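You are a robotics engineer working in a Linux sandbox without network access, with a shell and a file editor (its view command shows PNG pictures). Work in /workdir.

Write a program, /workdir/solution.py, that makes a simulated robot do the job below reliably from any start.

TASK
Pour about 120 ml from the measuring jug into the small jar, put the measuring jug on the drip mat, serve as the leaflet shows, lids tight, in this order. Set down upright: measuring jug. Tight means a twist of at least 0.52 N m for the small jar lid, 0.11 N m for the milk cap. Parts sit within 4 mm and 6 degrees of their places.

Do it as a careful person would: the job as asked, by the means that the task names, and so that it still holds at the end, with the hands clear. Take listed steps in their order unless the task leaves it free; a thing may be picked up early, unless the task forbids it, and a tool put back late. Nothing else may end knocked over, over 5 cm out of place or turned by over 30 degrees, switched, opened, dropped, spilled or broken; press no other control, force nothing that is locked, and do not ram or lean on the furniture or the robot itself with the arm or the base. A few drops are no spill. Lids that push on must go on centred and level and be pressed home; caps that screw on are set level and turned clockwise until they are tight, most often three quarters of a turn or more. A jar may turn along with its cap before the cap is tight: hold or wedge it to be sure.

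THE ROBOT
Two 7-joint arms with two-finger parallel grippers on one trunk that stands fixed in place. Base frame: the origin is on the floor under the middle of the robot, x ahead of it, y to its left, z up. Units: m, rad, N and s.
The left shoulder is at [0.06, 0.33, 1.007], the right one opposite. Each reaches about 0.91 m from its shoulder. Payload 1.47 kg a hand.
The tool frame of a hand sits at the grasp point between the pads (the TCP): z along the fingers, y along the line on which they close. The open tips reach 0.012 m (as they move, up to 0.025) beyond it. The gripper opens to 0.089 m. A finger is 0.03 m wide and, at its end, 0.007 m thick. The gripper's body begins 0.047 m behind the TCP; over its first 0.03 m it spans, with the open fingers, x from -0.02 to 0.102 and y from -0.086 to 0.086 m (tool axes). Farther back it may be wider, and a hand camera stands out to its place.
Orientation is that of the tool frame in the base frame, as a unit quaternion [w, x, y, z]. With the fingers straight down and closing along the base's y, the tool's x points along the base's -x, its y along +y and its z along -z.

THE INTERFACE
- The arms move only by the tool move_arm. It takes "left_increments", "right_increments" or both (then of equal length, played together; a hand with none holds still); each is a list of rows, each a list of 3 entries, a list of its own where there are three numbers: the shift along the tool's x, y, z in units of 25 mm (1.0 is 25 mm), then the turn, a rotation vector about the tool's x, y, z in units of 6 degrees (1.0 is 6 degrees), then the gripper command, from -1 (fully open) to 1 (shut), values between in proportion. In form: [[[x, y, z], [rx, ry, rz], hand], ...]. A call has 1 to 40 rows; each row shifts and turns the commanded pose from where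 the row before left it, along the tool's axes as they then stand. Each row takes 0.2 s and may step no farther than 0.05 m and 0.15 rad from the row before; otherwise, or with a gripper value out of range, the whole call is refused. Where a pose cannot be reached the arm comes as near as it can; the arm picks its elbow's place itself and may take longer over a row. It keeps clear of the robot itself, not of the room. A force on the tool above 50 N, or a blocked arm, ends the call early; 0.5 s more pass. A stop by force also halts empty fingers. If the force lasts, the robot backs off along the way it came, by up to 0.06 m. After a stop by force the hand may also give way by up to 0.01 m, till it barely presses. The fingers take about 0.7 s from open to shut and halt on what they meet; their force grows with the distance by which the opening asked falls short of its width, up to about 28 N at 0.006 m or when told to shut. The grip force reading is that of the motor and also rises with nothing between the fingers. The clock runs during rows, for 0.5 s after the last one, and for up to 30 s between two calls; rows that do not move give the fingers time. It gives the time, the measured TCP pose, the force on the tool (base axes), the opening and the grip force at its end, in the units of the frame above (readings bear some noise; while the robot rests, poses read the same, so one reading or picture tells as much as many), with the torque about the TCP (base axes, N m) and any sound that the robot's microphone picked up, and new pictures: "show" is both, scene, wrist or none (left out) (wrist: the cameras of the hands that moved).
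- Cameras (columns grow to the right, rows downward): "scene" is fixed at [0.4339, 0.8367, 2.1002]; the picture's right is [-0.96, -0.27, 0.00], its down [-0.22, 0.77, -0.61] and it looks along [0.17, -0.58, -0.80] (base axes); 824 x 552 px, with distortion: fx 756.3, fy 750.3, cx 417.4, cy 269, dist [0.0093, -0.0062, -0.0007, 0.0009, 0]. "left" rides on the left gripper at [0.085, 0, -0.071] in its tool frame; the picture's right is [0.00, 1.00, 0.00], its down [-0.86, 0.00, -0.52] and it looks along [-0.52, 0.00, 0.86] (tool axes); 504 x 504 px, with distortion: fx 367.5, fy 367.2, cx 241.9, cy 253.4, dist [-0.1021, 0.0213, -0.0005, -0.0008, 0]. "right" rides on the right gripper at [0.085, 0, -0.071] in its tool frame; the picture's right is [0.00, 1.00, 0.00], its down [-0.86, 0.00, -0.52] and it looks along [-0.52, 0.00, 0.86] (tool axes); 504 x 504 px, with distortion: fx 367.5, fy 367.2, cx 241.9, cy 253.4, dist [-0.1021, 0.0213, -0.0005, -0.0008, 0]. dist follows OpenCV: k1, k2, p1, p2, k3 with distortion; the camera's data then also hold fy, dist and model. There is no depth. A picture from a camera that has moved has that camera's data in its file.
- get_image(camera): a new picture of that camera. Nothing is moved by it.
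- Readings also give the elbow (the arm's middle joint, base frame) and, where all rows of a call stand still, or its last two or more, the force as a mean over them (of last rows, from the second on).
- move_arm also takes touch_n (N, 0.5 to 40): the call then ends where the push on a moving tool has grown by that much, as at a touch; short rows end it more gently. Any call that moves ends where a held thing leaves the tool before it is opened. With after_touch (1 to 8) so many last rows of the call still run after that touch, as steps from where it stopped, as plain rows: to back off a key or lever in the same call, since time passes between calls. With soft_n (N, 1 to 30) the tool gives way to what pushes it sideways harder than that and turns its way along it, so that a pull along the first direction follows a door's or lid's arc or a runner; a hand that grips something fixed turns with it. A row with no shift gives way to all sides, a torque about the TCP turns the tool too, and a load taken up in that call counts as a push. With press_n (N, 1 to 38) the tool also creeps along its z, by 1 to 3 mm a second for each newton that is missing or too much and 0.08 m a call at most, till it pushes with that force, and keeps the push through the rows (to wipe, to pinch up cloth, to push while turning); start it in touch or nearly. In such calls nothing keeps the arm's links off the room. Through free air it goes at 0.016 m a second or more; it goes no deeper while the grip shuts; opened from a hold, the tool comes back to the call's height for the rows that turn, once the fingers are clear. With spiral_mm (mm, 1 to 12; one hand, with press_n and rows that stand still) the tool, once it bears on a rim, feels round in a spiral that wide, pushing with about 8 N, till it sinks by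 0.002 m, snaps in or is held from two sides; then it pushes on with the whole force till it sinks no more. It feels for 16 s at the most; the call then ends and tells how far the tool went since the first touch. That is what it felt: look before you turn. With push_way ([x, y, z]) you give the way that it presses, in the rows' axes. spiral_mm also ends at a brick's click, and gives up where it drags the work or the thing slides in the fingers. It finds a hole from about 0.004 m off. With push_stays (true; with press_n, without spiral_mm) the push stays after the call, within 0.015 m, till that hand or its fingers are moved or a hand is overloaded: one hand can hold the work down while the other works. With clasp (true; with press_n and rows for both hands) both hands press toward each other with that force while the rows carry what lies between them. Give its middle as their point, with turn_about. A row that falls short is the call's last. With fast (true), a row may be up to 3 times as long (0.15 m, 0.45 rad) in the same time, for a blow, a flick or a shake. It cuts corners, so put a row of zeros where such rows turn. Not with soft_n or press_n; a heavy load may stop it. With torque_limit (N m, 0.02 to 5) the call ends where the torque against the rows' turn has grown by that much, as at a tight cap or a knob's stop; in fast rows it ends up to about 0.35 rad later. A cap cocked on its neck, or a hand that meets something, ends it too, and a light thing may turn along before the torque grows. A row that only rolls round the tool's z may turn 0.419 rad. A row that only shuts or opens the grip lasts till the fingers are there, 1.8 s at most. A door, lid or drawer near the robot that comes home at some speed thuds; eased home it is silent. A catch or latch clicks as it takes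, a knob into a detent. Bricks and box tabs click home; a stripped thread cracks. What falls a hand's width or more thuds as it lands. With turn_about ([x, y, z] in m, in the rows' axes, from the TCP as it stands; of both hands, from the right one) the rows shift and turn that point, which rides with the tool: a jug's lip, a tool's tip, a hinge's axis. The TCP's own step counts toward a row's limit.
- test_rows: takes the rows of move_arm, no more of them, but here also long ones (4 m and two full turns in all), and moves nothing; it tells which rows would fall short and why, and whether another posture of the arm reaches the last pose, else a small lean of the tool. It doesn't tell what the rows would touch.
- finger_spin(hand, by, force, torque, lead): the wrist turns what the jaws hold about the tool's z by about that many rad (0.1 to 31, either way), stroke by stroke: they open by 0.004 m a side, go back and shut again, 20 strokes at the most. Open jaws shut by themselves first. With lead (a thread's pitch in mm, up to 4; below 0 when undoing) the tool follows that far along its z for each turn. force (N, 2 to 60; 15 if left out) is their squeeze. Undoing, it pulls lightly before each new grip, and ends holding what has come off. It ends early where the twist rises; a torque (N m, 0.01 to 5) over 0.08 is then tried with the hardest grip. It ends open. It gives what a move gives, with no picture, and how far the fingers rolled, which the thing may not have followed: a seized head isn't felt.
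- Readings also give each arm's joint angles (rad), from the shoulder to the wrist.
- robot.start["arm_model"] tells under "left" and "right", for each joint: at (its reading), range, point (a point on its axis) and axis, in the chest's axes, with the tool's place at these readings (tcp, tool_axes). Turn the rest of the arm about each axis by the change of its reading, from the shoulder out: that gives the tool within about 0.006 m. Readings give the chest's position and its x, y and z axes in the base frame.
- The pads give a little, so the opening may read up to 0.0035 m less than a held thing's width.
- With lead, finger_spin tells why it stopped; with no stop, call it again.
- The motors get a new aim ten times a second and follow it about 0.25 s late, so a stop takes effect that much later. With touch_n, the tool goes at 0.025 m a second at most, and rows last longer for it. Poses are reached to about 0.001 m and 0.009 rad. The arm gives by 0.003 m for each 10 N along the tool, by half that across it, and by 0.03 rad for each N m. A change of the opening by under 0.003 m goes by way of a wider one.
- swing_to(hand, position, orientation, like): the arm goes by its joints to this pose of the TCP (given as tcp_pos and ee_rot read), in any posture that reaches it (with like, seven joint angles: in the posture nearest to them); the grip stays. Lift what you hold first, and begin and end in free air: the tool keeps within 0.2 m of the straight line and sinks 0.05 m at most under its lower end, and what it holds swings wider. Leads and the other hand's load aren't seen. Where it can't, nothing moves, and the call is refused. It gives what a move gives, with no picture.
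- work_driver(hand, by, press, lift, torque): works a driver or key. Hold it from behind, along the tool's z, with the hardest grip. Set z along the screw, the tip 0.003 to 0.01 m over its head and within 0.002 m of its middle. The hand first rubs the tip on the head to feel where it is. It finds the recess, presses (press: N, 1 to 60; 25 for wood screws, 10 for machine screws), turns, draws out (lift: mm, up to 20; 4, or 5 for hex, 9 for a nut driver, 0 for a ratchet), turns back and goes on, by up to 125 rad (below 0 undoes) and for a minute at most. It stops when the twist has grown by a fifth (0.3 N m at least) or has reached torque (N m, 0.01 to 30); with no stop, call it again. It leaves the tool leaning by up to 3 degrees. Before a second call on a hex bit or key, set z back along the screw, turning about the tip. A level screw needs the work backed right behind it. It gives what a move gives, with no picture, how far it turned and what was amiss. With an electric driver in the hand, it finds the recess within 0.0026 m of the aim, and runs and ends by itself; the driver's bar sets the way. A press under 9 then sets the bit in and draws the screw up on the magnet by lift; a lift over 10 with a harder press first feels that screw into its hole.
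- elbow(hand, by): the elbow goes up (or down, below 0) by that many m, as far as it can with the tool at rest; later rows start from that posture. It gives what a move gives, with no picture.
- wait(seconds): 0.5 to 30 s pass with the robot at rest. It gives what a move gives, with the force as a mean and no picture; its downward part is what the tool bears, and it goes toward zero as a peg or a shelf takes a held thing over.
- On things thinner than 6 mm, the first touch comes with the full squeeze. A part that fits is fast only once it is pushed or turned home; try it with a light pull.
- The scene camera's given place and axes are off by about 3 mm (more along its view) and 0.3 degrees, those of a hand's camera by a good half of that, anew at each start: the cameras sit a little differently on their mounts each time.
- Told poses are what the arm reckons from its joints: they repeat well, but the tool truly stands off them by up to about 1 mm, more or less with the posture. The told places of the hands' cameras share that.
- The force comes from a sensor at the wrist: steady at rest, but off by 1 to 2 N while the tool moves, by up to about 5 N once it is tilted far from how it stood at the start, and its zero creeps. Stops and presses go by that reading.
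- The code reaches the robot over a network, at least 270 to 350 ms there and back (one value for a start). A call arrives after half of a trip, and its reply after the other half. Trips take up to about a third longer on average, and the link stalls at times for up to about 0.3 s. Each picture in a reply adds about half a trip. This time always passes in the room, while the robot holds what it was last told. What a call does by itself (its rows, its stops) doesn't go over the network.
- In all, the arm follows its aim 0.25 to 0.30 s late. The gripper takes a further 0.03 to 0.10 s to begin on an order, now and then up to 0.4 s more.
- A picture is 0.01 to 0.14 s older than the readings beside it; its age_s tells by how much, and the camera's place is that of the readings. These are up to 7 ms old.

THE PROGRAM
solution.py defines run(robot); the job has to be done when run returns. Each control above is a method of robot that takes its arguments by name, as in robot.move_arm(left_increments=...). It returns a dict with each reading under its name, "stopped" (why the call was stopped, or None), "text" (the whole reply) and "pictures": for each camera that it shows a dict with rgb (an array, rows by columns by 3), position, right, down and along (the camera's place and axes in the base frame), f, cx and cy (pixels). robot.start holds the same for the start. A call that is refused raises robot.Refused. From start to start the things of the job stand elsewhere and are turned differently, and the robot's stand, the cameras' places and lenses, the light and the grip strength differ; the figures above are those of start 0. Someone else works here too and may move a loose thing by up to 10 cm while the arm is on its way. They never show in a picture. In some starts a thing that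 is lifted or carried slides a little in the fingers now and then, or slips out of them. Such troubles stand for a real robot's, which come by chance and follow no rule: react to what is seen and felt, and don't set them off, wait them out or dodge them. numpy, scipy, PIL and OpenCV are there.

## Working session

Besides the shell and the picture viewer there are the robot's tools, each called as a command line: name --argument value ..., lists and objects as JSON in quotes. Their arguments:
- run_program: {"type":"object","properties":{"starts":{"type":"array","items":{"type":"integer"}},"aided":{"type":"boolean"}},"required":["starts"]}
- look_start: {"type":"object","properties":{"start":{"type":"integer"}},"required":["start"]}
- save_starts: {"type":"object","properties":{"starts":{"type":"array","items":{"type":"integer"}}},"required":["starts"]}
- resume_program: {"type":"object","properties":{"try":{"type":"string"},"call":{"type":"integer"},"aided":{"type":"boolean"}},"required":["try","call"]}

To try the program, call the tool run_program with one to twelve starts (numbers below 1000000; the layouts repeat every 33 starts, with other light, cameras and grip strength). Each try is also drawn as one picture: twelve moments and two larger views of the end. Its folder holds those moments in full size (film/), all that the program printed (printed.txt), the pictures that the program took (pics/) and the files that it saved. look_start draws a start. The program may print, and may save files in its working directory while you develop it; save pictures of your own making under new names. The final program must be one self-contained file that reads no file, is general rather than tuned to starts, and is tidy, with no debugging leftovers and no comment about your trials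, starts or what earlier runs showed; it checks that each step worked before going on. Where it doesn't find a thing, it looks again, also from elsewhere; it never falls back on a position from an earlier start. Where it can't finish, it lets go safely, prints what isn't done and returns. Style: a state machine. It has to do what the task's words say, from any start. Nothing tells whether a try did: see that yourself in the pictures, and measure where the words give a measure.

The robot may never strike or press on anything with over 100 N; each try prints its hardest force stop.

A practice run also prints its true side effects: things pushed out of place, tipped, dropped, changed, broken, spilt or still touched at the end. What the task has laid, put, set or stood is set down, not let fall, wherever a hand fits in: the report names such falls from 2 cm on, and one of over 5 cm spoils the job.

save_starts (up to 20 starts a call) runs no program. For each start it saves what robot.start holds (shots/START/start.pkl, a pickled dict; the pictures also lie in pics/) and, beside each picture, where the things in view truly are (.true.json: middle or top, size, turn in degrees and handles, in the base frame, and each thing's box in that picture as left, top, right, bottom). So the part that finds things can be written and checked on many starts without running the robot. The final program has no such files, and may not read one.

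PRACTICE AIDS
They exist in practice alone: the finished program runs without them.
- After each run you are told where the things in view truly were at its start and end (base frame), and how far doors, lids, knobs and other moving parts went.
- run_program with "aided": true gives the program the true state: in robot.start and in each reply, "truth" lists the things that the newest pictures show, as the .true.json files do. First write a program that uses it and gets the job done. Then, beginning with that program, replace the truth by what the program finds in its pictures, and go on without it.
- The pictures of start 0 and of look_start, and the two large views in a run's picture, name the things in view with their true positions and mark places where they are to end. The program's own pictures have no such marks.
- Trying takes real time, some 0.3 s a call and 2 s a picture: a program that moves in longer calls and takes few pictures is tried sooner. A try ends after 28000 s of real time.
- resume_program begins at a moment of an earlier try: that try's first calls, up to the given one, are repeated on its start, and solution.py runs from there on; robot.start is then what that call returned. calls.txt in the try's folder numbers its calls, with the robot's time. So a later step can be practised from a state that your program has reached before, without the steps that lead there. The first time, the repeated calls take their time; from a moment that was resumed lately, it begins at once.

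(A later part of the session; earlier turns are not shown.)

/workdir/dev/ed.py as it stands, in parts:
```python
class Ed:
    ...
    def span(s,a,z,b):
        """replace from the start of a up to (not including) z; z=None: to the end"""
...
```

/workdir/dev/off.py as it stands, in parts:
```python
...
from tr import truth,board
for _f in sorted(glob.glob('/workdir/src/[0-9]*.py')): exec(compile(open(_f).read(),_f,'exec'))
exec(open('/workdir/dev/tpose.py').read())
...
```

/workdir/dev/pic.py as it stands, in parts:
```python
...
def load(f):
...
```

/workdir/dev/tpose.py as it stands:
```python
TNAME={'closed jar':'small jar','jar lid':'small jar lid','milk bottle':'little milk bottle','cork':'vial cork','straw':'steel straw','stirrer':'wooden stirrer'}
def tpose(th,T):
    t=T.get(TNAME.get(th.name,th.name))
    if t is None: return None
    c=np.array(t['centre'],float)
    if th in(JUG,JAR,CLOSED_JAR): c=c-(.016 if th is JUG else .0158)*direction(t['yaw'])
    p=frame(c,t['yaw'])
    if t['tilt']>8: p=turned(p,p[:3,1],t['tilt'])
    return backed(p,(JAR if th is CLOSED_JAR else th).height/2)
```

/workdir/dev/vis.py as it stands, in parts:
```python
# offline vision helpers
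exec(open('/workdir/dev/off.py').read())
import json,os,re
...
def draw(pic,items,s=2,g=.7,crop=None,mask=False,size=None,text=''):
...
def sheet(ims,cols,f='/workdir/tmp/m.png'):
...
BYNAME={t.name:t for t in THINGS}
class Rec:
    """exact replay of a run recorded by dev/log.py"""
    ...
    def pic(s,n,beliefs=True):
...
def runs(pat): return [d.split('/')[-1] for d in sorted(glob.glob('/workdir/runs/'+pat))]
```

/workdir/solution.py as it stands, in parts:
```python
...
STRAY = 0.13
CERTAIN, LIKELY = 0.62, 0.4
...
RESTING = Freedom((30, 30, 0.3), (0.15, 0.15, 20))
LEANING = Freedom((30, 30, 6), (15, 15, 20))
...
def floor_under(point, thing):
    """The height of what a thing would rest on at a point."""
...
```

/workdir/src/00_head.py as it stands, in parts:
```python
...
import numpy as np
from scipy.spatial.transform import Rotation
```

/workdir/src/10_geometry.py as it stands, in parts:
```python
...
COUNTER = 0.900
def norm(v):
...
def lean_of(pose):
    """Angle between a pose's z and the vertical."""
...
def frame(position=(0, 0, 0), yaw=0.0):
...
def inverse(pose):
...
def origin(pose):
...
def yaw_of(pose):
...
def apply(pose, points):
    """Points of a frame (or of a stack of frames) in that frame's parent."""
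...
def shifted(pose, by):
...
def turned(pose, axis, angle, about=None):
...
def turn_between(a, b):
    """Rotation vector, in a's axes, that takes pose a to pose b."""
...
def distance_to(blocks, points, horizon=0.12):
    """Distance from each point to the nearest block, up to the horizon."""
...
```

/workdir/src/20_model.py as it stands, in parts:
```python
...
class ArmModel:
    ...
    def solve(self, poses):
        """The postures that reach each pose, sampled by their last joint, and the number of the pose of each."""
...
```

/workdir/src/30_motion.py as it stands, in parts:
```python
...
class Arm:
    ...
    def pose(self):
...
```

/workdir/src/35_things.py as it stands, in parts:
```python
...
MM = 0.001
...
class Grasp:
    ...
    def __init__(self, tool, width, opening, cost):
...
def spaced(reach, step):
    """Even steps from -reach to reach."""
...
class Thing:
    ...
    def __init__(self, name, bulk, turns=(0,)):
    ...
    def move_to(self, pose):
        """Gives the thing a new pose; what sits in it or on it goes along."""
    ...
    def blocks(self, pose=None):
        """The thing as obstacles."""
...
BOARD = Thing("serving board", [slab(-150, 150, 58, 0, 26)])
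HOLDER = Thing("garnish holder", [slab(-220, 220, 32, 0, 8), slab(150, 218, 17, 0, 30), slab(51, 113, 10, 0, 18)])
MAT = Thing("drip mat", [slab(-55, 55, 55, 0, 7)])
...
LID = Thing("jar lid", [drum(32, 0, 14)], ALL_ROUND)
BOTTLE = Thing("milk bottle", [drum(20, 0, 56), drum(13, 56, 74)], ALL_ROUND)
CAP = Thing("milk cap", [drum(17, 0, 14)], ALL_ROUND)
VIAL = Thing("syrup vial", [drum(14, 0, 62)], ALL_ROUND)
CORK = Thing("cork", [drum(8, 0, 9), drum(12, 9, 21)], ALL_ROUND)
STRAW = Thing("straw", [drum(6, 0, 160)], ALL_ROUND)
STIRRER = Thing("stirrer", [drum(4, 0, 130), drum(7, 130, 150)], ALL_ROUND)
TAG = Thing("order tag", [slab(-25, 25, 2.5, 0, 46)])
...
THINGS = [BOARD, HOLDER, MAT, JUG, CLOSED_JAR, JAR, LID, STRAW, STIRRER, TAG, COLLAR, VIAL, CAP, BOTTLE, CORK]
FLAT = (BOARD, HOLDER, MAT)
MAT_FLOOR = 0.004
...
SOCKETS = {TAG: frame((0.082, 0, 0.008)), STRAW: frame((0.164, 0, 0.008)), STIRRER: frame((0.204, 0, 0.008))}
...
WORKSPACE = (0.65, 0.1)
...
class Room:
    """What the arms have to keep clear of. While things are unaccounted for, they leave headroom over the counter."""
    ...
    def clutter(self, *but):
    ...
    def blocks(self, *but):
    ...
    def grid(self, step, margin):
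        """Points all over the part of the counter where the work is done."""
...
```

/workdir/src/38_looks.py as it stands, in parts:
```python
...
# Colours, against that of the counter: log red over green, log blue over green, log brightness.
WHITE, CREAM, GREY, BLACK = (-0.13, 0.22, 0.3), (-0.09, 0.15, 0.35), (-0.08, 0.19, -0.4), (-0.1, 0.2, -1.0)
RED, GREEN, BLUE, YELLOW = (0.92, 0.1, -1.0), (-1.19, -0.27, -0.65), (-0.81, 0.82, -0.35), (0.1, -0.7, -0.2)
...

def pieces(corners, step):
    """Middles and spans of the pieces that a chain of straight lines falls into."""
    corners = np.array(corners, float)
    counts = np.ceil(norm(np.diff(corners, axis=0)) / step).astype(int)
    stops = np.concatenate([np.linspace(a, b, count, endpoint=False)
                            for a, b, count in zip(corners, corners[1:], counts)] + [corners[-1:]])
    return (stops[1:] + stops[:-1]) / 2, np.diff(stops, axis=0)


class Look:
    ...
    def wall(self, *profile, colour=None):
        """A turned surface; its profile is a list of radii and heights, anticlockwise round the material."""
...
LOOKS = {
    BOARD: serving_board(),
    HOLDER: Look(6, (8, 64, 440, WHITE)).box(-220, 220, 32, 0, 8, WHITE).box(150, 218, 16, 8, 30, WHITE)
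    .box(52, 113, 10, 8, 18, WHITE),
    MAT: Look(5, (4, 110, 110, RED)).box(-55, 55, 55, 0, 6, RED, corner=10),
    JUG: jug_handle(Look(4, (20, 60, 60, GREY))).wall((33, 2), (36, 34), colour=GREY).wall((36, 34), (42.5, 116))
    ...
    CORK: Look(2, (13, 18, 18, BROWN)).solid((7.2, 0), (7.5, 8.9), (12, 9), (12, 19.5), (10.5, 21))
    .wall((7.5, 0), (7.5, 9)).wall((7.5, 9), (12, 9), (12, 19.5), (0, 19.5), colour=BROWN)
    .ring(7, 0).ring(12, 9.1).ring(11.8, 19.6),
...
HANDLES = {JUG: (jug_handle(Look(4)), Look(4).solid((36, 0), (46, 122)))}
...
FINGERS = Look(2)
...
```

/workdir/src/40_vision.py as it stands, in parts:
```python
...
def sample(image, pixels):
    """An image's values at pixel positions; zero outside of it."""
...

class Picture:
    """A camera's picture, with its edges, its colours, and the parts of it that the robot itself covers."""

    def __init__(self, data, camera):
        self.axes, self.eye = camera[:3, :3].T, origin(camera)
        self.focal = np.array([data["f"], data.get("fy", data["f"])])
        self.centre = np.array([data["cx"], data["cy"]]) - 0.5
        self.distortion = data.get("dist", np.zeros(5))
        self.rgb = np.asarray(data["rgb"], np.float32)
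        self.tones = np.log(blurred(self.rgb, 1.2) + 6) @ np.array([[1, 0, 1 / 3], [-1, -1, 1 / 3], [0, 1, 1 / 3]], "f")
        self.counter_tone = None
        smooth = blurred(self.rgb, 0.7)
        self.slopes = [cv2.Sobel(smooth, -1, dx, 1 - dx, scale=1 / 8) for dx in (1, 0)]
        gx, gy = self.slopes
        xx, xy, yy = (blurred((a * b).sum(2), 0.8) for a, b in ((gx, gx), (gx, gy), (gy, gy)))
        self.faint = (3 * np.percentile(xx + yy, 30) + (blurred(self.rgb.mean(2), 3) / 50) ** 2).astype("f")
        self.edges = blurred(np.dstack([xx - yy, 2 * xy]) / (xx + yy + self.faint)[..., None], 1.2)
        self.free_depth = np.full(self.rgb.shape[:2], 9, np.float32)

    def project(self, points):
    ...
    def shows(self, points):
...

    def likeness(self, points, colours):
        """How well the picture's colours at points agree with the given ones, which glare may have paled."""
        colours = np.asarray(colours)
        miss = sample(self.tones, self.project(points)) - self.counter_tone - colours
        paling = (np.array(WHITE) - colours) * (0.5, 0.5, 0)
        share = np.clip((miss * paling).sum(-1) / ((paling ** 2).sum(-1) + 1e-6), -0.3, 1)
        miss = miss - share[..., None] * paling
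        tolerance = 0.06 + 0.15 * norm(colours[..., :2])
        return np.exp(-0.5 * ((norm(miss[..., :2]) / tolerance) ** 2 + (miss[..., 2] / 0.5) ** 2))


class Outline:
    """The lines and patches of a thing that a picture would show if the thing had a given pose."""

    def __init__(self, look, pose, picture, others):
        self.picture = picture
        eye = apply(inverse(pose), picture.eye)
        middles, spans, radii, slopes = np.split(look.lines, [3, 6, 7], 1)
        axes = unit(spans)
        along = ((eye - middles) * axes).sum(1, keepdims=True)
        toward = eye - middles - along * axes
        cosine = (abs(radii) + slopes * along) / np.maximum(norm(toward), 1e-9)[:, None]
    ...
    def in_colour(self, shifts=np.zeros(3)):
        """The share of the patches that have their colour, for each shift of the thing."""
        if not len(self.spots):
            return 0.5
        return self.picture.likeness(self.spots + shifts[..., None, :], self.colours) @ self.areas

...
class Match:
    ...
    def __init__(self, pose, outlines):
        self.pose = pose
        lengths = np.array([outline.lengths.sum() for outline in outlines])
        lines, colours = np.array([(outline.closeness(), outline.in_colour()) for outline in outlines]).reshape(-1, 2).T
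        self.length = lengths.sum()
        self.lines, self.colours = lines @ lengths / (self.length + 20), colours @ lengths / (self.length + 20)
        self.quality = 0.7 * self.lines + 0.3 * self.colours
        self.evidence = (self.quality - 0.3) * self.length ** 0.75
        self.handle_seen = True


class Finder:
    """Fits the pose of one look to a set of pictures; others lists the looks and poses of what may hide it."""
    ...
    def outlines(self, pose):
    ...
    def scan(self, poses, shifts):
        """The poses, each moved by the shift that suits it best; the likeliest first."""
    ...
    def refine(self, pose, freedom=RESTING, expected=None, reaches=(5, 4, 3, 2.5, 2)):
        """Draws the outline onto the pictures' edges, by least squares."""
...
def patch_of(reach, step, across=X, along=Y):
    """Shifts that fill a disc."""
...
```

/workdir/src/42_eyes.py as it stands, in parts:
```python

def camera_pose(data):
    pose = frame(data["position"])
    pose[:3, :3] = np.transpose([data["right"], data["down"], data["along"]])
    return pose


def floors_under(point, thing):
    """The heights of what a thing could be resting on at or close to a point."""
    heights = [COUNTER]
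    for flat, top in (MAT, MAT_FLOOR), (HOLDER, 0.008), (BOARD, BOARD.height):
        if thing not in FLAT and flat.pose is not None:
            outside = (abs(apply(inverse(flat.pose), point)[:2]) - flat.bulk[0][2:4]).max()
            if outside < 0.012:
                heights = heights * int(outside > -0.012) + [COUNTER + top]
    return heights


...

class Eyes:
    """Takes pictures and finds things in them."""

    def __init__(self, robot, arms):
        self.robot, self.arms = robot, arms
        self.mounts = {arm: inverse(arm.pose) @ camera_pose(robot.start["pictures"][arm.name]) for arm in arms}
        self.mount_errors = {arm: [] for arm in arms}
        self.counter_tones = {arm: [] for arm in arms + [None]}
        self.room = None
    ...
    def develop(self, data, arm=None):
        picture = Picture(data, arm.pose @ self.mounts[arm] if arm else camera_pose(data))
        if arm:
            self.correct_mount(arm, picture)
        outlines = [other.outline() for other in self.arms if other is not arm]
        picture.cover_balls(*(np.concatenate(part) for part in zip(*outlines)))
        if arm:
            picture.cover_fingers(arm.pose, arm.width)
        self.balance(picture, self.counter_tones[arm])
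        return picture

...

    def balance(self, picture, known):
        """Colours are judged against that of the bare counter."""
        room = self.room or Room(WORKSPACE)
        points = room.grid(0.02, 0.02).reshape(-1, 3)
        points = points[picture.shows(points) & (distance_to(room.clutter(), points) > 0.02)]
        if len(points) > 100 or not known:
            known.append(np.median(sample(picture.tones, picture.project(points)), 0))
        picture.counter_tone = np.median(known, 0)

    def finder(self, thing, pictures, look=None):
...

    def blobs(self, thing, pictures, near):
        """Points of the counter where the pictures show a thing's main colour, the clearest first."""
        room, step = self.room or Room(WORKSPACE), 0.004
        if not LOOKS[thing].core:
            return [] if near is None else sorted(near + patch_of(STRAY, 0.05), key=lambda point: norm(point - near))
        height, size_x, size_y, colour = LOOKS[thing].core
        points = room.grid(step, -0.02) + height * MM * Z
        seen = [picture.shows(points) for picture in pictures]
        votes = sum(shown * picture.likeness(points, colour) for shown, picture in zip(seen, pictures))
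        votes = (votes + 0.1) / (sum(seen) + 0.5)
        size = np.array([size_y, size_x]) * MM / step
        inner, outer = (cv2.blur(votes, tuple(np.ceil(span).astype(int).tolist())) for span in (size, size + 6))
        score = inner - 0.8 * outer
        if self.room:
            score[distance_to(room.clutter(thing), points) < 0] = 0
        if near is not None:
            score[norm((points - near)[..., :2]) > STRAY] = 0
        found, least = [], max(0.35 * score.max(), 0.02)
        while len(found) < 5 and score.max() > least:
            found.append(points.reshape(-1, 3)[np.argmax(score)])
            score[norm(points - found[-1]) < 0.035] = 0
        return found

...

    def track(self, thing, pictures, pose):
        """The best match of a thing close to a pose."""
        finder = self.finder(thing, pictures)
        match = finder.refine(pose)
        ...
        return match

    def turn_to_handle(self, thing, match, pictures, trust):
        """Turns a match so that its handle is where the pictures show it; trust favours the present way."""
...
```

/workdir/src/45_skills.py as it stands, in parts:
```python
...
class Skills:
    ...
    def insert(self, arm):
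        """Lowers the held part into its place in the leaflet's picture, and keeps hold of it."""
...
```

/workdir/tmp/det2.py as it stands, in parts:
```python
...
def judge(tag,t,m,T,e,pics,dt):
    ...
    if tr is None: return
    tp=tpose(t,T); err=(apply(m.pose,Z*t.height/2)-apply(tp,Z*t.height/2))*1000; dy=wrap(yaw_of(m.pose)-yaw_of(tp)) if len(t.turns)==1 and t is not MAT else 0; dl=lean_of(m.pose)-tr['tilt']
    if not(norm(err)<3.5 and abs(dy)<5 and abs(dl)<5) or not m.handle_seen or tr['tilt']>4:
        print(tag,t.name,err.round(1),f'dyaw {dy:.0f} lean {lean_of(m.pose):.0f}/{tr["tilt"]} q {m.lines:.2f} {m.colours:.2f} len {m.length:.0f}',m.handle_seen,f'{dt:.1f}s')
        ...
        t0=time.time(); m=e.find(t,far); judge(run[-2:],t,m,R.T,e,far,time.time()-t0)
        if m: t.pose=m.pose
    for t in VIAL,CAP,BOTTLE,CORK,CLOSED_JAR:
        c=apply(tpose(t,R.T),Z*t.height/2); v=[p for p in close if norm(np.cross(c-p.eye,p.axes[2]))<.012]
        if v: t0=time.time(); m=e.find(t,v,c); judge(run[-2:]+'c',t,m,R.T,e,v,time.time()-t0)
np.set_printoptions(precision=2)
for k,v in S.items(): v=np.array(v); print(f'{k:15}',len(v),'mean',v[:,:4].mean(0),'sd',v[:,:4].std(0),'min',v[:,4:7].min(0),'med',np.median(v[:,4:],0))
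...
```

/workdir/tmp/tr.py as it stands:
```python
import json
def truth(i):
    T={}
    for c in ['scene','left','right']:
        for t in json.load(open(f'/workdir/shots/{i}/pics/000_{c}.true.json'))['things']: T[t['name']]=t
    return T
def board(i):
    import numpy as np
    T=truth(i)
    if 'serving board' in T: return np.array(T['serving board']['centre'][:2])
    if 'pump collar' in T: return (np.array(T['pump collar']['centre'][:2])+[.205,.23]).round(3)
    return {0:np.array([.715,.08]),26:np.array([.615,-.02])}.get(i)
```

View /workdir/tmp/m.png

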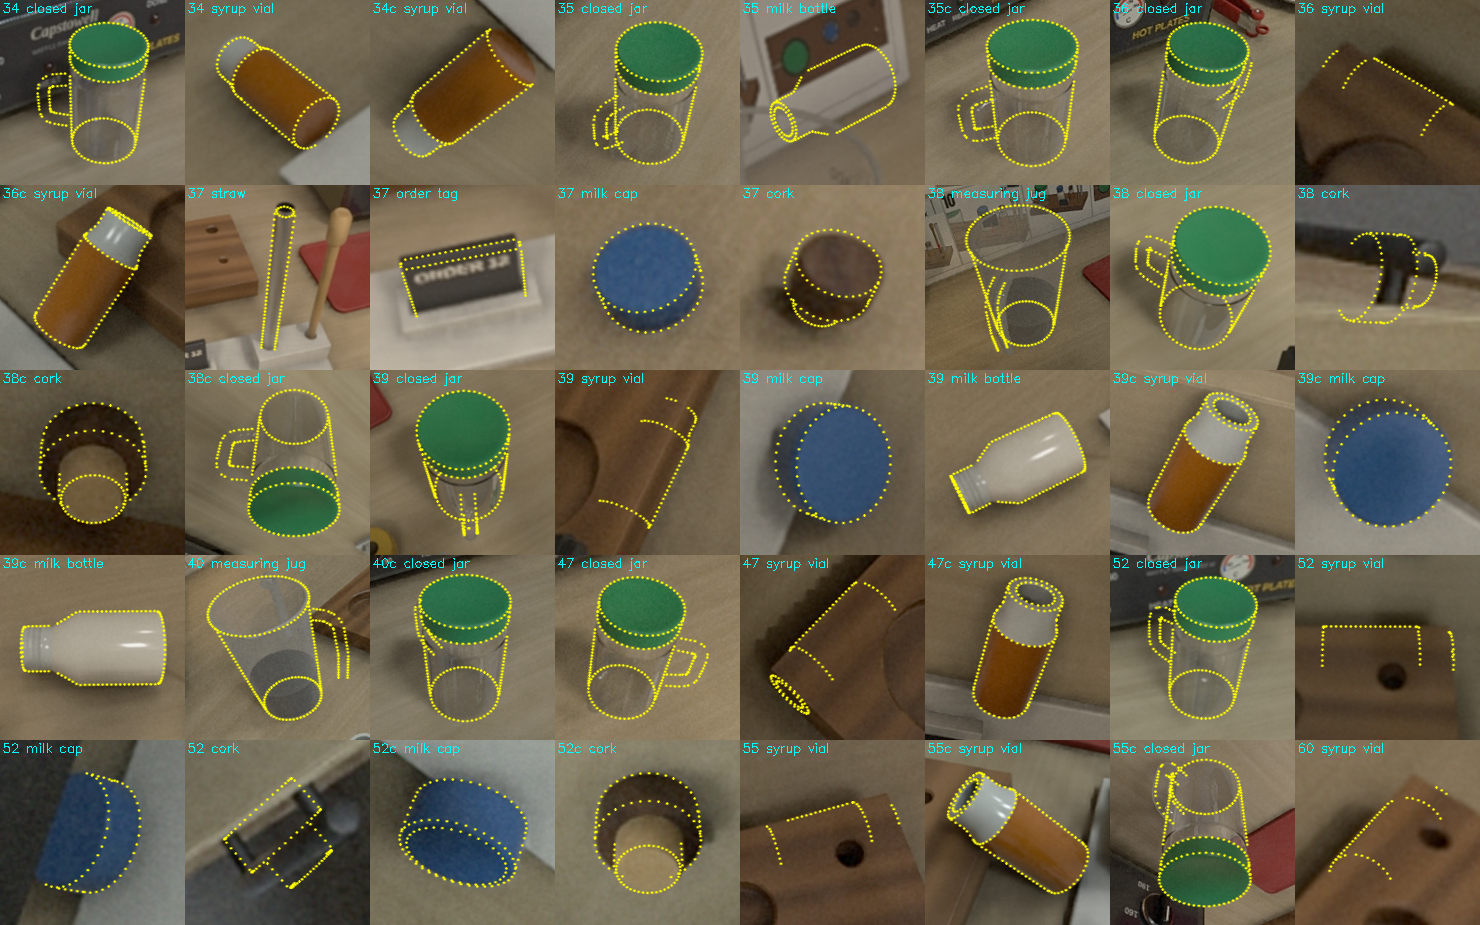

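```bash
cd /workdir && cat > tmp/col.py <<'E'
exec(open('/workdir/dev/vis.py').read())
from collections import defaultdict
S=defaultdict(list)
for run in runs('011*'):
    R=Rec(run); e=R.eyes; N=len(R.recs); pics=R.first[1:]+[R.pic(n) for n in range(1,N+1)]
    for k,p in enumerate(pics):
        for t in THINGS:
            if t.pose is None or not t.upright: continue
            for o in e.finder(t,[p]).outlines(t.pose):
                main=(o.colours==LOOKS[t].core[3]).all(1)
                if main.sum()>2: S[t.name].append([*(np.median(sample(p.tones,p.project(o.spots[main])),0)-p.counter_tone),norm(p.eye-t.middle)])
                if run[-2:]=='37' and t in(CAP,BOARD) and o.lengths.sum()>60: m=e.track(t,[p],t.pose); print(k,t.name,((origin(m.pose)-origin(t.pose))*1000).round(1),round(m.lines,2))
    if run[-2:]=='37': print({a.name:(np.array(v)*1000).round(1).tolist() for a,v in e.mount_errors.items()})
np.set_printoptions(precision=2)
for k,v in S.items(): v=np.array(v); print(f'{k:15}',len(v),np.array(LOOKS[BYNAME[k]].core[3]),*[np.percentile(v[:,i],[3,25,50,75,97]) for i in range(3)])
E
python tmp/col.py
```

```text
0 serving board [0.9 0.9 0. ] 0.77
0 milk cap [3.4 5.6 0. ] 0.78
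1 serving board [-1.4 -2.2 -0. ] 0.78
2 serving board [-4.1 -3.9 -0.8] 0.68
3 serving board [-6.7 -0.2 -0.5] 0.63
4 serving board [-13.2   3.8  -0.3] 0.48
4 milk cap [-5.6 -1.3 -0. ] 0.8
5 serving board [-0.4 -3.2 -0.4] 0.86
6 serving board [-2.6 -1.9 -0.3] 0.81
9 serving board [-2.3 -6.  -0. ] 0.61
{'left': [[-0.2, -0.0, -0.7], [-0.2, -0.0, -0.6], [-0.1, 0.0, -0.6], [-0.2, -0.0, -0.6]], 'right': [[-3.8, 0.4, 1.9], [-3.8, 0.4, 1.8], [-3.8, 0.4, 1.9], [-3.8, 0.4, 1.8], [-3.8, 0.4, 1.8]]}
serving board   120 [ 0.23 -0.22 -0.55] [0.19 0.21 0.22 0.23 0.25] [-0.24 -0.21 -0.19 -0.16 -0.08] [-0.78 -0.57 -0.51 -0.45 -0.31]
garnish holder  105 [-0.13  0.22  0.3 ] [-0.14 -0.13 -0.13 -0.12 -0.12] [0.2  0.21 0.21 0.22 0.24] [0.15 0.41 0.53 0.56 0.64]
drip mat        115 [ 0.92  0.1  -1.  ] [0.68 0.8  0.83 0.86 0.94] [0.07 0.12 0.14 0.15 0.19] [-1.02 -0.75 -0.65 -0.58 -0.41]
measuring jug   88 [-0.08  0.19 -0.4 ] [-0.08 -0.07 -0.06 -0.05 -0.04] [0.1  0.14 0.15 0.16 0.18] [-0.62 -0.46 -0.37 -0.22 -0.06]
straw           74 [-0.04  0.1  -0.25] [-0.09 -0.06 -0.05 -0.04  0.  ] [0.05 0.09 0.11 0.13 0.16] [-0.27 -0.19 -0.13 -0.07  0.06]
stirrer         74 [ 0.12 -0.21 -0.25] [-0.01  0.09  0.11  0.13  0.17] [-0.25 -0.2  -0.17 -0.12  0.04] [-0.55 -0.3  -0.21 -0.1   0.08]
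order tag       73 [-0.1  0.2 -1. ] [-0.15 -0.11 -0.09 -0.06 -0.01] [0.08 0.17 0.2  0.24 0.28] [-1.09 -0.82 -0.73 -0.62 -0.17]
pump collar     88 [ 0.1 -0.7 -0.2] [0.07 0.1  0.1  0.11 0.12] [-0.76 -0.7  -0.67 -0.62 -0.39] [-0.51 -0.21 -0.12 -0.04  0.13]
milk cap        37 [-0.81  0.82 -0.35] [-0.84 -0.82 -0.8  -0.71 -0.37] [0.62 0.78 0.8  0.81 0.83] [-0.47 -0.37 -0.28 -0.22  0.03]
milk bottle     38 [-0.09  0.15  0.35] [-0.11 -0.09 -0.08 -0.07 -0.04] [0.04 0.13 0.15 0.17 0.18] [-0.09  0.18  0.36  0.47  0.56]
cork            50 [ 0.15  0.02 -0.85] [-0.01  0.09  0.12  0.15  0.21] [-0.14 -0.08 -0.02  0.04  0.18] [-1.38 -1.07 -0.91 -0.69 -0.22]
closed jar      52 [-1.19 -0.27 -0.65] [-1.24 -1.2  -1.19 -1.11 -0.87] [-0.31 -0.28 -0.27 -0.26 -0.25] [-0.83 -0.59 -0.48 -0.4  -0.28]
syrup vial      37 [ 0.42 -0.55 -0.6 ] [0.23 0.3  0.32 0.36 0.42] [-0.49 -0.39 -0.29 -0.23 -0.06] [-1.23 -0.69 -0.62 -0.42 -0.21]
```

```bash
cd /workdir && cat > tmp/c37.py <<'E'
exec(open('/workdir/dev/vis.py').read())
print({(c,json.load(open(f)).get('model')) for c in('left','right','scene') for f in glob.glob(f'/workdir/shots/*/pics/000_{c}.json')+glob.glob(f'/workdir/runs/011*/pics/000_{c}.json')})
ims=[]
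for run in runs('011*'):
    R=Rec(run); e=R.eyes
    for h,a in R.arms.items():
        d=R.start['pictures'][h]
        if run[-2:] in('37','38'): print(run[-2:],h,d['f'],d['fy'],d['cx'],d['cy'],d['dist'],(origin(e.mounts[a])*1000).round(1),np.degrees(Rotation.from_matrix(e.mounts[a][:3,:3]).as_rotvec()).round(2),d.get('age_s'))
    if run[-2:]=='37':
        for n in(1,3,5):
            p=R.pic(n); print(n,(origin(camera_pose(R.r['data']))-origin(R.arm.pose@e.mounts[R.arm]))*1000,np.degrees(turn_between(camera_pose(R.r['data']),R.arm.pose@e.mounts[R.arm])))
            O=[o for t in THINGS if t.pose is not None for o in e.finder(t,[p]).outlines(t.pose)]; p.free_depth[:]=9
            ims.append(draw(p,O+Finder(FINGERS,[p]).outlines(R.arm.pose),s=1))
sheet(ims,3)
E
python tmp/c37.py
```

```text
{('scene', 'radial'), ('right', 'radial'), ('left', 'radial')}
37 left 367.5 367.2 241.9 253.4 [-0.102  0.021 -0.001 -0.001  0.   ] [ 85.    0.1 -70. ] [-24.42 -24.4   87.54] 0.083
37 right 367.5 367.2 241.9 253.4 [-0.102  0.021 -0.001 -0.001  0.   ] [ 83.8  -0.2 -70.6] [-24.38 -24.41  87.53] 0.101
1 [-0.06   0.883 -0.13 ] [-0.068 -0.042 -0.099]
3 [ 0.131  0.666 -0.112] [-0.013  0.029  0.009]
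5 [ 1.67  -0.463  1.011] [-0.072 -0.055 -0.059]
38 left 367.5 367.2 241.9 253.4 [-0.102  0.021 -0.001 -0.001  0.   ] [ 85.1  -0.1 -70.1] [-24.41 -24.4   87.52] 0.031
38 right 367.5 367.2 241.9 253.4 [-0.102  0.021 -0.001 -0.001  0.   ] [ 85.9   0.6 -70.8] [-24.48 -24.4   87.49] 0.031
```

View /workdir/tmp/m.png

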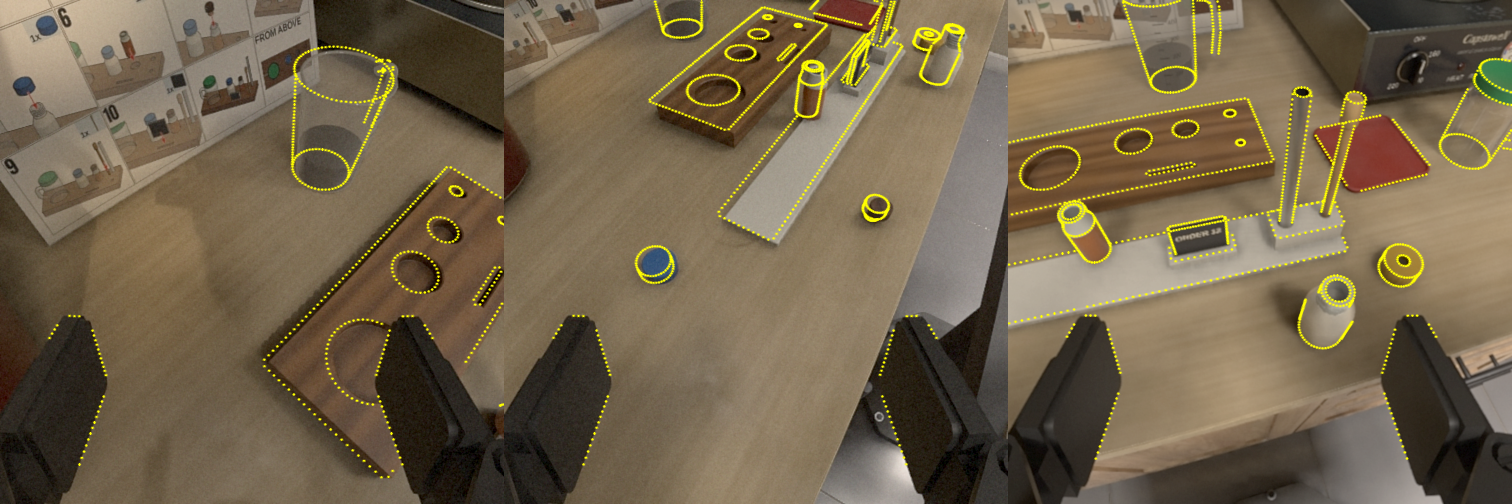

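```bash
cd /workdir && python - <<'E'
import sys; sys.path.insert(0,'dev'); from ed import Ed
e=Ed(38)
e.span("WHITE, CREAM, GREY","\n\ndef pieces",'''BARE, WHITE, CREAM, GREY = (0, 0, 0), (-0.13, 0.21, 0.45), (-0.08, 0.15, 0.35), (-0.06, 0.15, -0.37)
RED, GREEN, BLUE, YELLOW = (0.86, 0.13, -0.7), (-1.19, -0.27, -0.5), (-0.81, 0.81, -0.3), (0.1, -0.7, -0.15)
ORANGE, BROWN, TEAK, BIRCH = (0.4, -0.42, -0.62), (0.16, -0.04, -0.95), (0.23, -0.21, -0.53), (0.12, -0.2, -0.2)
STEEL, BLACK = (-0.05, 0.11, -0.15), (-0.09, 0.2, -0.8)
''')
e(".wall((7.5, 0), (7.5, 9))",".wall((7.5, 0), (7.5, 9), colour=BIRCH)")
e=Ed(40)
e('''    def __init__(self, data, camera):
        self.axes, self.eye = camera[:3, :3].T, origin(camera)
''','''    def __init__(self, data, camera, arm):
        self.axes, self.eye = camera[:3, :3].T, origin(camera)
        self.arm, self.tool = arm, arm and arm.pose
''')
e.span("    def likeness(self","\n\nclass Outline",'''    def colours(self, points):
        return sample(self.tones, self.project(points)) - self.counter_tone
''')
e('''class Picture:''','''def likeness(seen, colours):
    """How well colours that are seen agree with the given ones, which glare may have paled."""
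    colours = np.asarray(colours)
    miss = seen - colours
    paling = (np.array(WHITE) - colours) * (0.5, 0.5, 0)
    share = np.clip((miss * paling).sum(-1) / ((paling ** 2).sum(-1) + 1e-6), -0.3, 1)
    miss = miss - share[..., None] * paling
    tolerance = 0.06 + 0.15 * norm(colours[..., :2])
    return np.exp(-0.5 * ((norm(miss[..., :2]) / tolerance) ** 2 + (miss[..., 2] / 0.5) ** 2))


def distinctness(seen, colour):
    """How much more like a colour than like the large surfaces the colours that are seen are."""
    seen = np.vstack([colour, seen])
    lead = likeness(seen, colour) - np.max([likeness(seen, other) for other in {BARE, WHITE, TEAK} - {colour}], 0)
    return np.clip(lead[1:] / lead[0], 0, 1)


class Picture:''')
e("self.picture.likeness(self.spots + shifts[..., None, :], self.colours) @","likeness(self.picture.colours(self.spots + shifts[..., None, :]), self.colours) @")
e("(self.quality - 0.3) * self.length ** 0.75","(self.quality - 0.3) * np.sqrt(self.length) * (1.1 if lean_of(pose) < 35 else 1)")
e=Ed(42)
e("if arm else camera_pose(data))","if arm else camera_pose(data), arm)")
e('''    def balance(self''','''    def correct_aims(self, pictures, things):
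        """Turns the cameras on their mounts until all pictures agree on where some things are."""
        for reach in 8, 6, 4, 3, 2:
            normal = block_diag(np.eye(6) / np.radians(0.1) ** 2, *[RESTING.stiffness] * len(things))
            pull = np.zeros(len(normal))
            for number, thing in enumerate(things, 1):
                for outline in self.finder(thing, pictures).outlines(thing.pose):
                    misses, clarity = outline.misses(reach)
                    tool, first = outline.picture.tool, 3 * self.arms.index(outline.picture.arm)
                    rates = np.zeros((len(misses), len(normal)))
                    rates[:, first:first + 3] = -outline.rates(origin(tool))[:, 3:] @ tool[:3, :3]
                    rates[:, 6 * number:6 * number + 6] = outline.rates(thing.middle) * (1, 1, 0, 0, 0, 1)
                    weighted = rates.T * clarity * outline.lengths / (30 + 30 * (2 * misses / reach) ** 2)
                    normal, pull = normal + weighted @ rates, pull + weighted @ misses
            turns, *steps = np.linalg.solve(normal, pull).reshape(-1, 2, 3)
            for thing, (shift, turn) in zip(things, steps):
                thing.move_to(shifted(turned(thing.pose, Z, np.degrees(turn[2]), thing.middle), shift))
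            for arm, turn in zip(self.arms, turns):
                change = turned(frame(), turn, np.degrees(norm(turn)))
                self.mounts[arm] = change @ self.mounts[arm]
                for picture in (picture for picture in pictures if picture.arm is arm):
                    motion = picture.tool @ change @ inverse(picture.tool)
                    picture.axes, picture.eye = picture.axes @ motion[:3, :3].T, apply(motion, picture.eye)

    def balance(self''')
e.span("    def blobs(self","    def track(self",'''    def blobs(self, thing, pictures, near=None):
        """Points of the counter where the pictures show a thing's main colour, the clearest first."""
        if not LOOKS[thing].core:
            return [] if near is None else sorted(near + patch_of(STRAY, 0.05), key=lambda point: norm(point - near))
        room, step = self.room or Room(WORKSPACE), 0.004
        height, size_x, size_y, colour = LOOKS[thing].core
        points = room.grid(step, 0.0)
        points[..., 2] = floor_under(points, thing) + height * MM
        distances = 0 if near is None else norm((points - near)[..., :2])
        votes, count = np.full(points.shape[:2], 0.05), 0.5
        for picture in pictures:
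            shown = picture.shows(points) & (distances < STRAY + thing.extent + 0.02)
            votes[shown] += distinctness(picture.colours(points[shown]), colour)
            count = count + shown
        size = np.array([size_y, size_x]) * MM / step
        inner, outer = (cv2.blur(votes / count, np.ceil(span).astype(int).tolist()) for span in (size, size + 6))
        score = (inner - 0.8 * outer) * (distances < STRAY)
        if self.room:
            score[distance_to(room.clutter(thing, *FLAT), points) < 0] = 0
        found, least = [], max(0.25 * score.max(), 0.03)
        while len(found) < 5 and score.max() > least:
            found.append(points.reshape(-1, 3)[np.argmax(score)])
            score[norm(points - found[-1]) < 0.035] = 0
        return found

    def find(self, thing, pictures, near=None):
        """Searches the counter, or more thoroughly the part of it round a point; returns the best match or None."""
        matches = [self.track(thing, pictures, HOLDER.pose @ SOCKETS[thing])] if thing in SOCKETS else []
        shifts = patch_of(0.04, 0.004) if thing.extent > 0.075 else patch_of(0.022, 0.0025)
        points = self.blobs(thing, pictures, near)
        for rarity, point in itertools.product((0, 1) if near is None else (2,), points):
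            if matches and max(match.quality for match in matches) > CERTAIN:
                break
            views = sorted((picture for picture in pictures if picture.shows(point + patch_of(0.02, 0.02)).any()),
                           key=lambda picture: norm(picture.eye - point) / picture.focal[0])
            finder = self.finder(thing, pictures if thing in FLAT else views[:3])
            for floor in np.unique(floor_under(point + patch_of(0.012, 0.012), thing)):
                poses = stances(thing, np.append(point[:2], floor), rarity)
                for pose in finder.scan(poses[:1], shifts) + finder.scan(poses[1:], shifts)[:4]:
                    propped = 4 < round(lean_of(pose)) % 90
                    match = finder.refine(pose, LEANING if propped else RESTING)
                    if not propped or 10 < lean_of(match.pose) % 90 < 82:
                        matches.append(self.finder(thing, pictures).match(match.pose))
        best = max((match for match in matches if match.quality > LIKELY and self.has_room(thing, match.pose)),
                   key=lambda match: match.evidence, default=None)
        if best and thing in HANDLES:
            self.turn_to_handle(thing, best, pictures, 0)
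        return best

    def has_room(self, thing, pose):
        """Whether a thing could have a pose without being inside another one."""
        if thing in FLAT or lean_of(pose) < 4:
            return True
        return distance_to(self.room.blocks(thing), apply(pose, Z * thing.height / 2)) > -self.room.headroom

''')
e.span("def floors_under","class Eyes",'''def floor_under(points, thing):
    """The height of what a thing would rest on at each point."""
    heights = np.full(points.shape[:-1], COUNTER)
    for flat, top in (MAT, MAT_FLOOR), (HOLDER, 0.008), (BOARD, BOARD.height):
        if thing not in FLAT and flat.pose is not None:
            heights[distance_to(flat.blocks()[:1], points * (1, 1, 0) + (COUNTER + 0.003) * Z) < 0] = COUNTER + top
    return heights


def stances(thing, foot, rarity):
    """Poses in which a thing can rest on a surface: standing (rarity 0), also fallen (1), also propped up (2)."""
    if thing in FLAT:
        return [frame(foot, turn - 90) for turn in spaced(45 if thing is MAT or rarity else 18, 0.35 / thing.extent)]
    poses = [] if thing in SOCKETS else [frame(foot)]
    if thing in ((), (CORK,), (CORK, LID, CAP))[rarity]:
        poses.append(turned(frame(foot + thing.height * Z), X, 180))
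    for lean in LEANS.get(thing, ())[:(0, 1, None)[rarity]]:
        sine, cosine = np.sin(np.radians(lean)), abs(np.cos(np.radians(lean)))
        middle = frame(Z * (thing.radius * sine + thing.height / 2 * cosine))
        poses += [frame(foot, yaw) @ turned(middle, X, lean) @ frame(-Z * thing.height / 2)
                  for yaw in np.arange(0, 360, min(0.5 / thing.extent, 20))]
    return poses


''')
e('''def camera_pose(data):''','''# How far a part that does not stand may lean, the commonest case first.
LEANS = {BOTTLE: (90, 65, 45, 25), VIAL: (90, 65, 45, 25), CORK: (90, 65, 40), CAP: (25, 50, 90, 155), LID: (12, 28),
         STRAW: (90,), STIRRER: (90,), TAG: (90,)}


def camera_pose(data):''')
e("        return distance_to(self.room.blocks(thing), apply(pose, Z * thing.height / 2)) > -self.room.headroom",
"""        middle = apply(pose, Z * thing.height / 2)
        return middle[2] > COUNTER and distance_to(self.room.clutter(thing), middle) > 0""")
Ed('00')("from scipy.spatial","from scipy.linalg import block_diag\nfrom scipy.spatial")
e=Ed('tmp/det2.py')
e("        if m: t.pose=m.pose\n","""        if m: t.pose=m.pose
        if t is MAT:
            for f in FLAT: f.pose=frame(origin(f.pose)*(1,1,0)+.9*Z,yaw_of(f.pose))
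            m0=dict(e.mounts); e.correct_aims(far+close*0,FLAT); print(run[-2:],*[np.degrees(turn_between(m0[a],e.mounts[a])).round(2) for a in m0])
""")
e(" or not m.handle_seen or tr['tilt']>4:"," or tr['tilt']>4:")
e("and t is not MAT else 0","and t is not MAT and m.handle_seen else 0")
E
(python tmp/det2.py '011*3?' > tmp/a.txt & python tmp/det2.py '011*[456]?' > tmp/b.txt; wait); cat tmp/a.txt tmp/b.txt | sed 's/dyaw 0 //; s/ True//'
```

```text
34 [-0.04  0.14 -0.05] [0.11 0.07 0.07]
34 syrup vial [ 0.1  0.6 -0.1] lean 90/90 q 0.70 0.26 len 373 3.7s
34 milk bottle [ 528.4 -336.9  -17.1] lean 90/0 q 0.38 0.74 len 716 3.7s
34c syrup vial [ 1.7  1.3 -0.5] lean 90/90 q 0.73 0.25 len 739 7.7s
35 [0.12 0.13 0.04] [-0.1  -0.19  0.09]
35 milk bottle [ 418.9 -112.9  -25. ] lean 90/0 q 0.37 0.73 len 966 3.4s
36 [ 0.1  -0.25 -0.31] [-0.04 -0.    0.01]
36 syrup vial [  2.9   8.7 -17. ] lean 90/46 q 0.40 0.32 len 373 0.6s
36c syrup vial [ 0.9 -0.4 -1. ] lean 45/46 q 0.74 0.50 len 942 1.2s
37 [ 0.38 -0.65 -0.31] [0.05 0.   0.15]
38 [-0.08 -0.01  0.09] [0.03 0.19 0.03]
38 cork none
38c cork [-0.1 -0.2  0.1] lean 180/180 q 0.66 0.43 len 562 2.9s
39 [-0.03 -0.1   0.2 ] [-0.13  0.08 -0.03]
39 syrup vial [0.4 0.4 0.1] lean 90/90 q 0.74 0.37 len 1147 0.9s
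39 milk cap [0.2 0.4 1.1] lean 29/26 q 0.79 0.63 len 522 0.9s
39 milk bottle [ 411.5 -336.5   -0. ] lean 90/90 q 0.34 0.85 len 887 3.6s
39c syrup vial [ 0.3  0.1 -0.5] lean 90/90 q 0.74 0.46 len 1023 1.2s
39c milk cap [ 0.3  0.3 -0.2] lean 24/26 q 0.79 0.66 len 593 1.1s
39c milk bottle [-0.1 -0.3 -0.3] lean 90/90 q 0.79 0.86 len 787 1.7s
serving board   6 mean [-0.29 -0.14 -0.41  0.11] sd [0.66 0.45 0.28 0.4 ] min [0.52 0.81 0.61] med [0.79 0.83 0.81 1.65]
garnish holder  6 mean [-0.51 -0.02 -0.42 -0.14] sd [0.9  0.68 0.55 0.29] min [0.55 0.79 0.62] med [0.76 0.8  0.77 1.42]
drip mat        6 mean [-1.2   0.58  0.6   0.  ] sd [0.75 0.85 0.22 0.  ] min [0.64 0.83 0.7 ] med [0.75 0.89 0.79 0.86]
measuring jug   6 mean [0.99 0.11 0.2  0.91] sd [0.94 0.81 0.18 1.43] min [0.46 0.85 0.58] med [0.47 0.91 0.6  1.71]
closed jar      12 mean [-0.59  0.25 -0.39 -0.12] sd [0.76 0.51 0.32 0.19] min [0.5  0.75 0.59] med [0.62 0.82 0.68 0.65]
straw           6 mean [-0.33  0.02  0.11  0.  ] sd [0.53 0.74 0.11 0.  ] min [0.7  0.75 0.73] med [0.73 0.8  0.75 0.16]
stirrer         6 mean [-0.11 -0.07 -0.09  0.  ] sd [0.35 0.67 0.04 0.  ] min [0.6  0.81 0.67] med [0.65 0.84 0.71 0.18]
order tag       6 mean [-0.14 -0.1  -0.04  0.08] sd [0.55 0.51 0.04 0.36] min [0.62 0.78 0.68] med [0.68 0.82 0.72 0.17]
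pump collar     6 mean [-0.68  0.5  -0.02  0.  ] sd [0.16 0.33 0.06 0.  ] min [0.67 0.81 0.74] med [0.73 0.87 0.77 0.13]
milk cap        5 mean [-0.55 -0.27 -0.1   0.  ] sd [0.83 0.51 0.06 0.  ] min [0.73 0.59 0.74] med [0.82 0.85 0.8  0.12]
cork            5 mean [-0.05 -0.05  0.57  0.  ] sd [0.76 0.79 0.06 0.  ] min [0.67 0.43 0.63] med [0.7  0.55 0.67 0.14]
syrup vial      3 mean [-0.56 -0.38  0.07  0.  ] sd [0.75 0.26 0.17 0.  ] min [0.73 0.64 0.71] med [0.74 0.75 0.76 0.16]
milk bottle     3 mean [-0.19  0.4   0.17  0.  ] sd [0.25 0.1  0.15 0.  ] min [0.69 0.73 0.71] med [0.71 0.77 0.72 0.22]
40 [-0.02  0.01  0.14] [0.06 0.03 0.06]
47 [-0.04 -0.01  0.  ] [ 0.04 -0.13  0.09]
47 syrup vial [-0.2  0.2  0. ] lean 90/90 q 0.75 0.42 len 1147 1.8s
47c syrup vial [-0.3  0.1 -0.2] lean 90/90 q 0.80 0.42 len 1017 1.4s
52 [-0.   -0.1  -0.16] [-0.11 -0.04 -0.15]
52 milk cap [-1.  -0.7 -0.8] lean 27/27 q 0.71 0.82 len 513 1.0s
52 cork none
52c milk cap [-0.9 -0.9  0.3] lean 156/27 q 0.66 0.85 len 778 1.3s
52c cork [ 0.1  0.1 -0.1] lean 180/180 q 0.68 0.72 len 584 0.6s
55 [ 0.13 -0.12  0.04] [0.03 0.06 0.11]
55 syrup vial [32.4  7.  10. ] lean 90/48 q 0.23 0.73 len 1388 2.5s
55c syrup vial [-0.   0.1 -0.4] lean 48/48 q 0.81 0.66 len 873 1.5s
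60 [-0.06  0.16  0.1 ] [0.14 0.03 0.03]
60 syrup vial [-0.3  0.1  0. ] lean 90/90 q 0.68 0.40 len 936 3.0s
60 milk bottle [ 417.7 -369.6    0. ] lean 90/90 q 0.34 0.77 len 954 4.2s
60c syrup vial [-0.6  0.1 -0. ] lean 90/90 q 0.72 0.48 len 1011 1.4s
60c milk bottle [ 0.7 -0.7 -0.4] lean 90/90 q 0.71 0.86 len 876 1.5s
61 [ 0.13 -0.03  0.02] [-0.14  0.2  -0.07]
61 milk bottle [ 568.  -372.8    0. ] lean 90/90 q 0.36 0.76 len 703 4.0s
61c milk bottle [-0.4 -0.3 -0.4] lean 90/90 q 0.83 0.87 len 992 1.6s
serving board   6 mean [-0.39  0.02 -0.51  0.11] sd [0.25 0.45 0.3  0.17] min [0.77 0.83 0.8 ] med [0.79 0.84 0.81 1.72]
garnish holder  6 mean [-0.6   0.08 -0.32 -0.05] sd [0.42 0.46 0.37 0.23] min [0.73 0.79 0.75] med [0.74 0.82 0.77 1.48]
drip mat        6 mean [-1.08  0.88  0.72  0.  ] sd [0.44 0.57 0.17 0.  ] min [0.73 0.75 0.73] med [0.79 0.87 0.81 0.91]
measuring jug   6 mean [ 0.62 -0.15  0.38 -0.18] sd [1.17 0.5  0.2  0.57] min [0.46 0.76 0.56] med [0.49 0.89 0.6  1.43]
closed jar      12 mean [ 0.02  0.58 -0.43  0.11] sd [0.51 0.54 0.4  0.45] min [0.54 0.72 0.61] med [0.58 0.85 0.67 0.69]
straw           6 mean [-0.27  0.23  0.09  0.  ] sd [0.28 0.34 0.06 0.  ] min [0.73 0.75 0.75] med [0.76 0.8  0.77 0.17]
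stirrer         6 mean [-0.04  0.33 -0.02  0.  ] sd [0.68 0.38 0.03 0.  ] min [0.64 0.73 0.7 ] med [0.69 0.83 0.72 0.19]
order tag       6 mean [-0.22  0.22 -0.06  0.21] sd [0.33 0.32 0.08 0.41] min [0.67 0.78 0.72] med [0.7  0.81 0.74 0.17]
pump collar     6 mean [-0.49  0.22  0.01  0.  ] sd [0.31 0.34 0.1  0.  ] min [0.67 0.81 0.71] med [0.72 0.86 0.77 0.13]
syrup vial      3 mean [-0.17  0.1   0.13  0.  ] sd [0.4  0.57 0.21 0.  ] min [0.73 0.56 0.68] med [0.76 0.75 0.78 0.15]
milk cap        5 mean [-0.09  0.26 -0.09  0.  ] sd [0.5  0.22 0.04 0.  ] min [0.81 0.71 0.81] med [0.86 0.84 0.85 0.12]
milk bottle     4 mean [-0.11 -0.39  0.06  0.  ] sd [0.26 0.37 0.09 0.  ] min [0.78 0.8  0.79] med [0.79 0.83 0.8  0.26]
cork            5 mean [-0.32 -0.24  0.64  0.  ] sd [0.31 0.19 0.07 0.  ] min [0.67 0.53 0.64] med [0.72 0.59 0.67 0.18]
```

```bash
cd /workdir && cat > tmp/blob.py <<'E'
src=open('/workdir/dev/off.py').read().replace("open(_f).read()","open(_f).read().replace('        found, least =','        self.dbg=(votes/count,score.copy(),points,count)\\n        found, least =')")
exec(open('/workdir/dev/vis.py').read().replace("open('/workdir/dev/off.py').read()","src"))
ims=[]
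for run in runs('011*'):
    R=Rec(run); e=R.eyes; N=len(R.recs); far=R.first[1:]; txt=run[-2:]
    for n in range(1,N+1):
        p=R.pic(n); aim=p.eye+p.axes[2]*.36
        if abs(aim[2]-.9)<.015: far.append(p)
    true={t:t.middle for t in(VIAL,BOTTLE,CORK)}
    for t in true: t.pose=None
    for t in true:
        B=e.blobs(t,far); v,s,P,cnt=e.dbg; d=norm((P-true[t])[...,:2]); rank=[k for k,b in enumerate(B) if norm((b-true[t])[:2])<.022]
        txt+=f' | {t.name[-6:]} {rank} {s[d<.022].max():.2f}/{s[d>.04].max():.2f}'
        if rank!=[0] and len(ims)<8:
            im=cv2.cvtColor((np.clip(v,0,1)*255).astype(np.uint8),cv2.COLOR_GRAY2BGR); im[(d>.03)&(d<.035)]=(0,255,0)
            for b in B: im[norm(P-b)<.006]=(0,0,255)
            im=cv2.resize(im[::-1,::-1],None,fx=1.25,fy=1.25); cv2.putText(im,run[-2:]+t.name,(2,12),0,.4,(0,255,255)); ims.append(im)
    print(txt)
if ims: sheet(ims,4)
E
python tmp/blob.py
```

```text
34 | p vial [1] 0.08/0.06 | bottle [] 0.12/0.28 | cork [0] 0.27/0.12
35 | p vial [0] 0.30/0.08 | bottle [] 0.10/0.25 | cork [0] 0.28/0.17
36 | p vial [0, 1] 0.22/0.05 | bottle [4] 0.16/0.18 | cork [1] 0.22/0.33
37 | p vial [1] 0.07/0.07 | bottle [2] 0.17/0.30 | cork [0] 0.19/0.11
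38 | p vial [0] 0.19/0.05 | bottle [2] 0.21/0.29 | cork [] 0.05/0.18
39 | p vial [0] 0.13/0.07 | bottle [] 0.08/0.32 | cork [0] 0.33/0.23
40 | p vial [0] 0.33/0.06 | bottle [2] 0.14/0.25 | cork [0] 0.27/0.12
47 | p vial [1] 0.12/0.06 | bottle [0] 0.26/0.25 | cork [1] 0.22/0.28
52 | p vial [0] 0.22/0.06 | bottle [2] 0.17/0.32 | cork [] 0.09/0.17
55 | p vial [0, 1] 0.23/0.06 | bottle [] 0.13/0.19 | cork [0] 0.38/0.16
60 | p vial [1] 0.10/0.07 | bottle [] 0.08/0.20 | cork [0] 0.34/0.19
61 | p vial [0] 0.30/0.07 | bottle [] 0.06/0.28 | cork [0] 0.31/0.20
```

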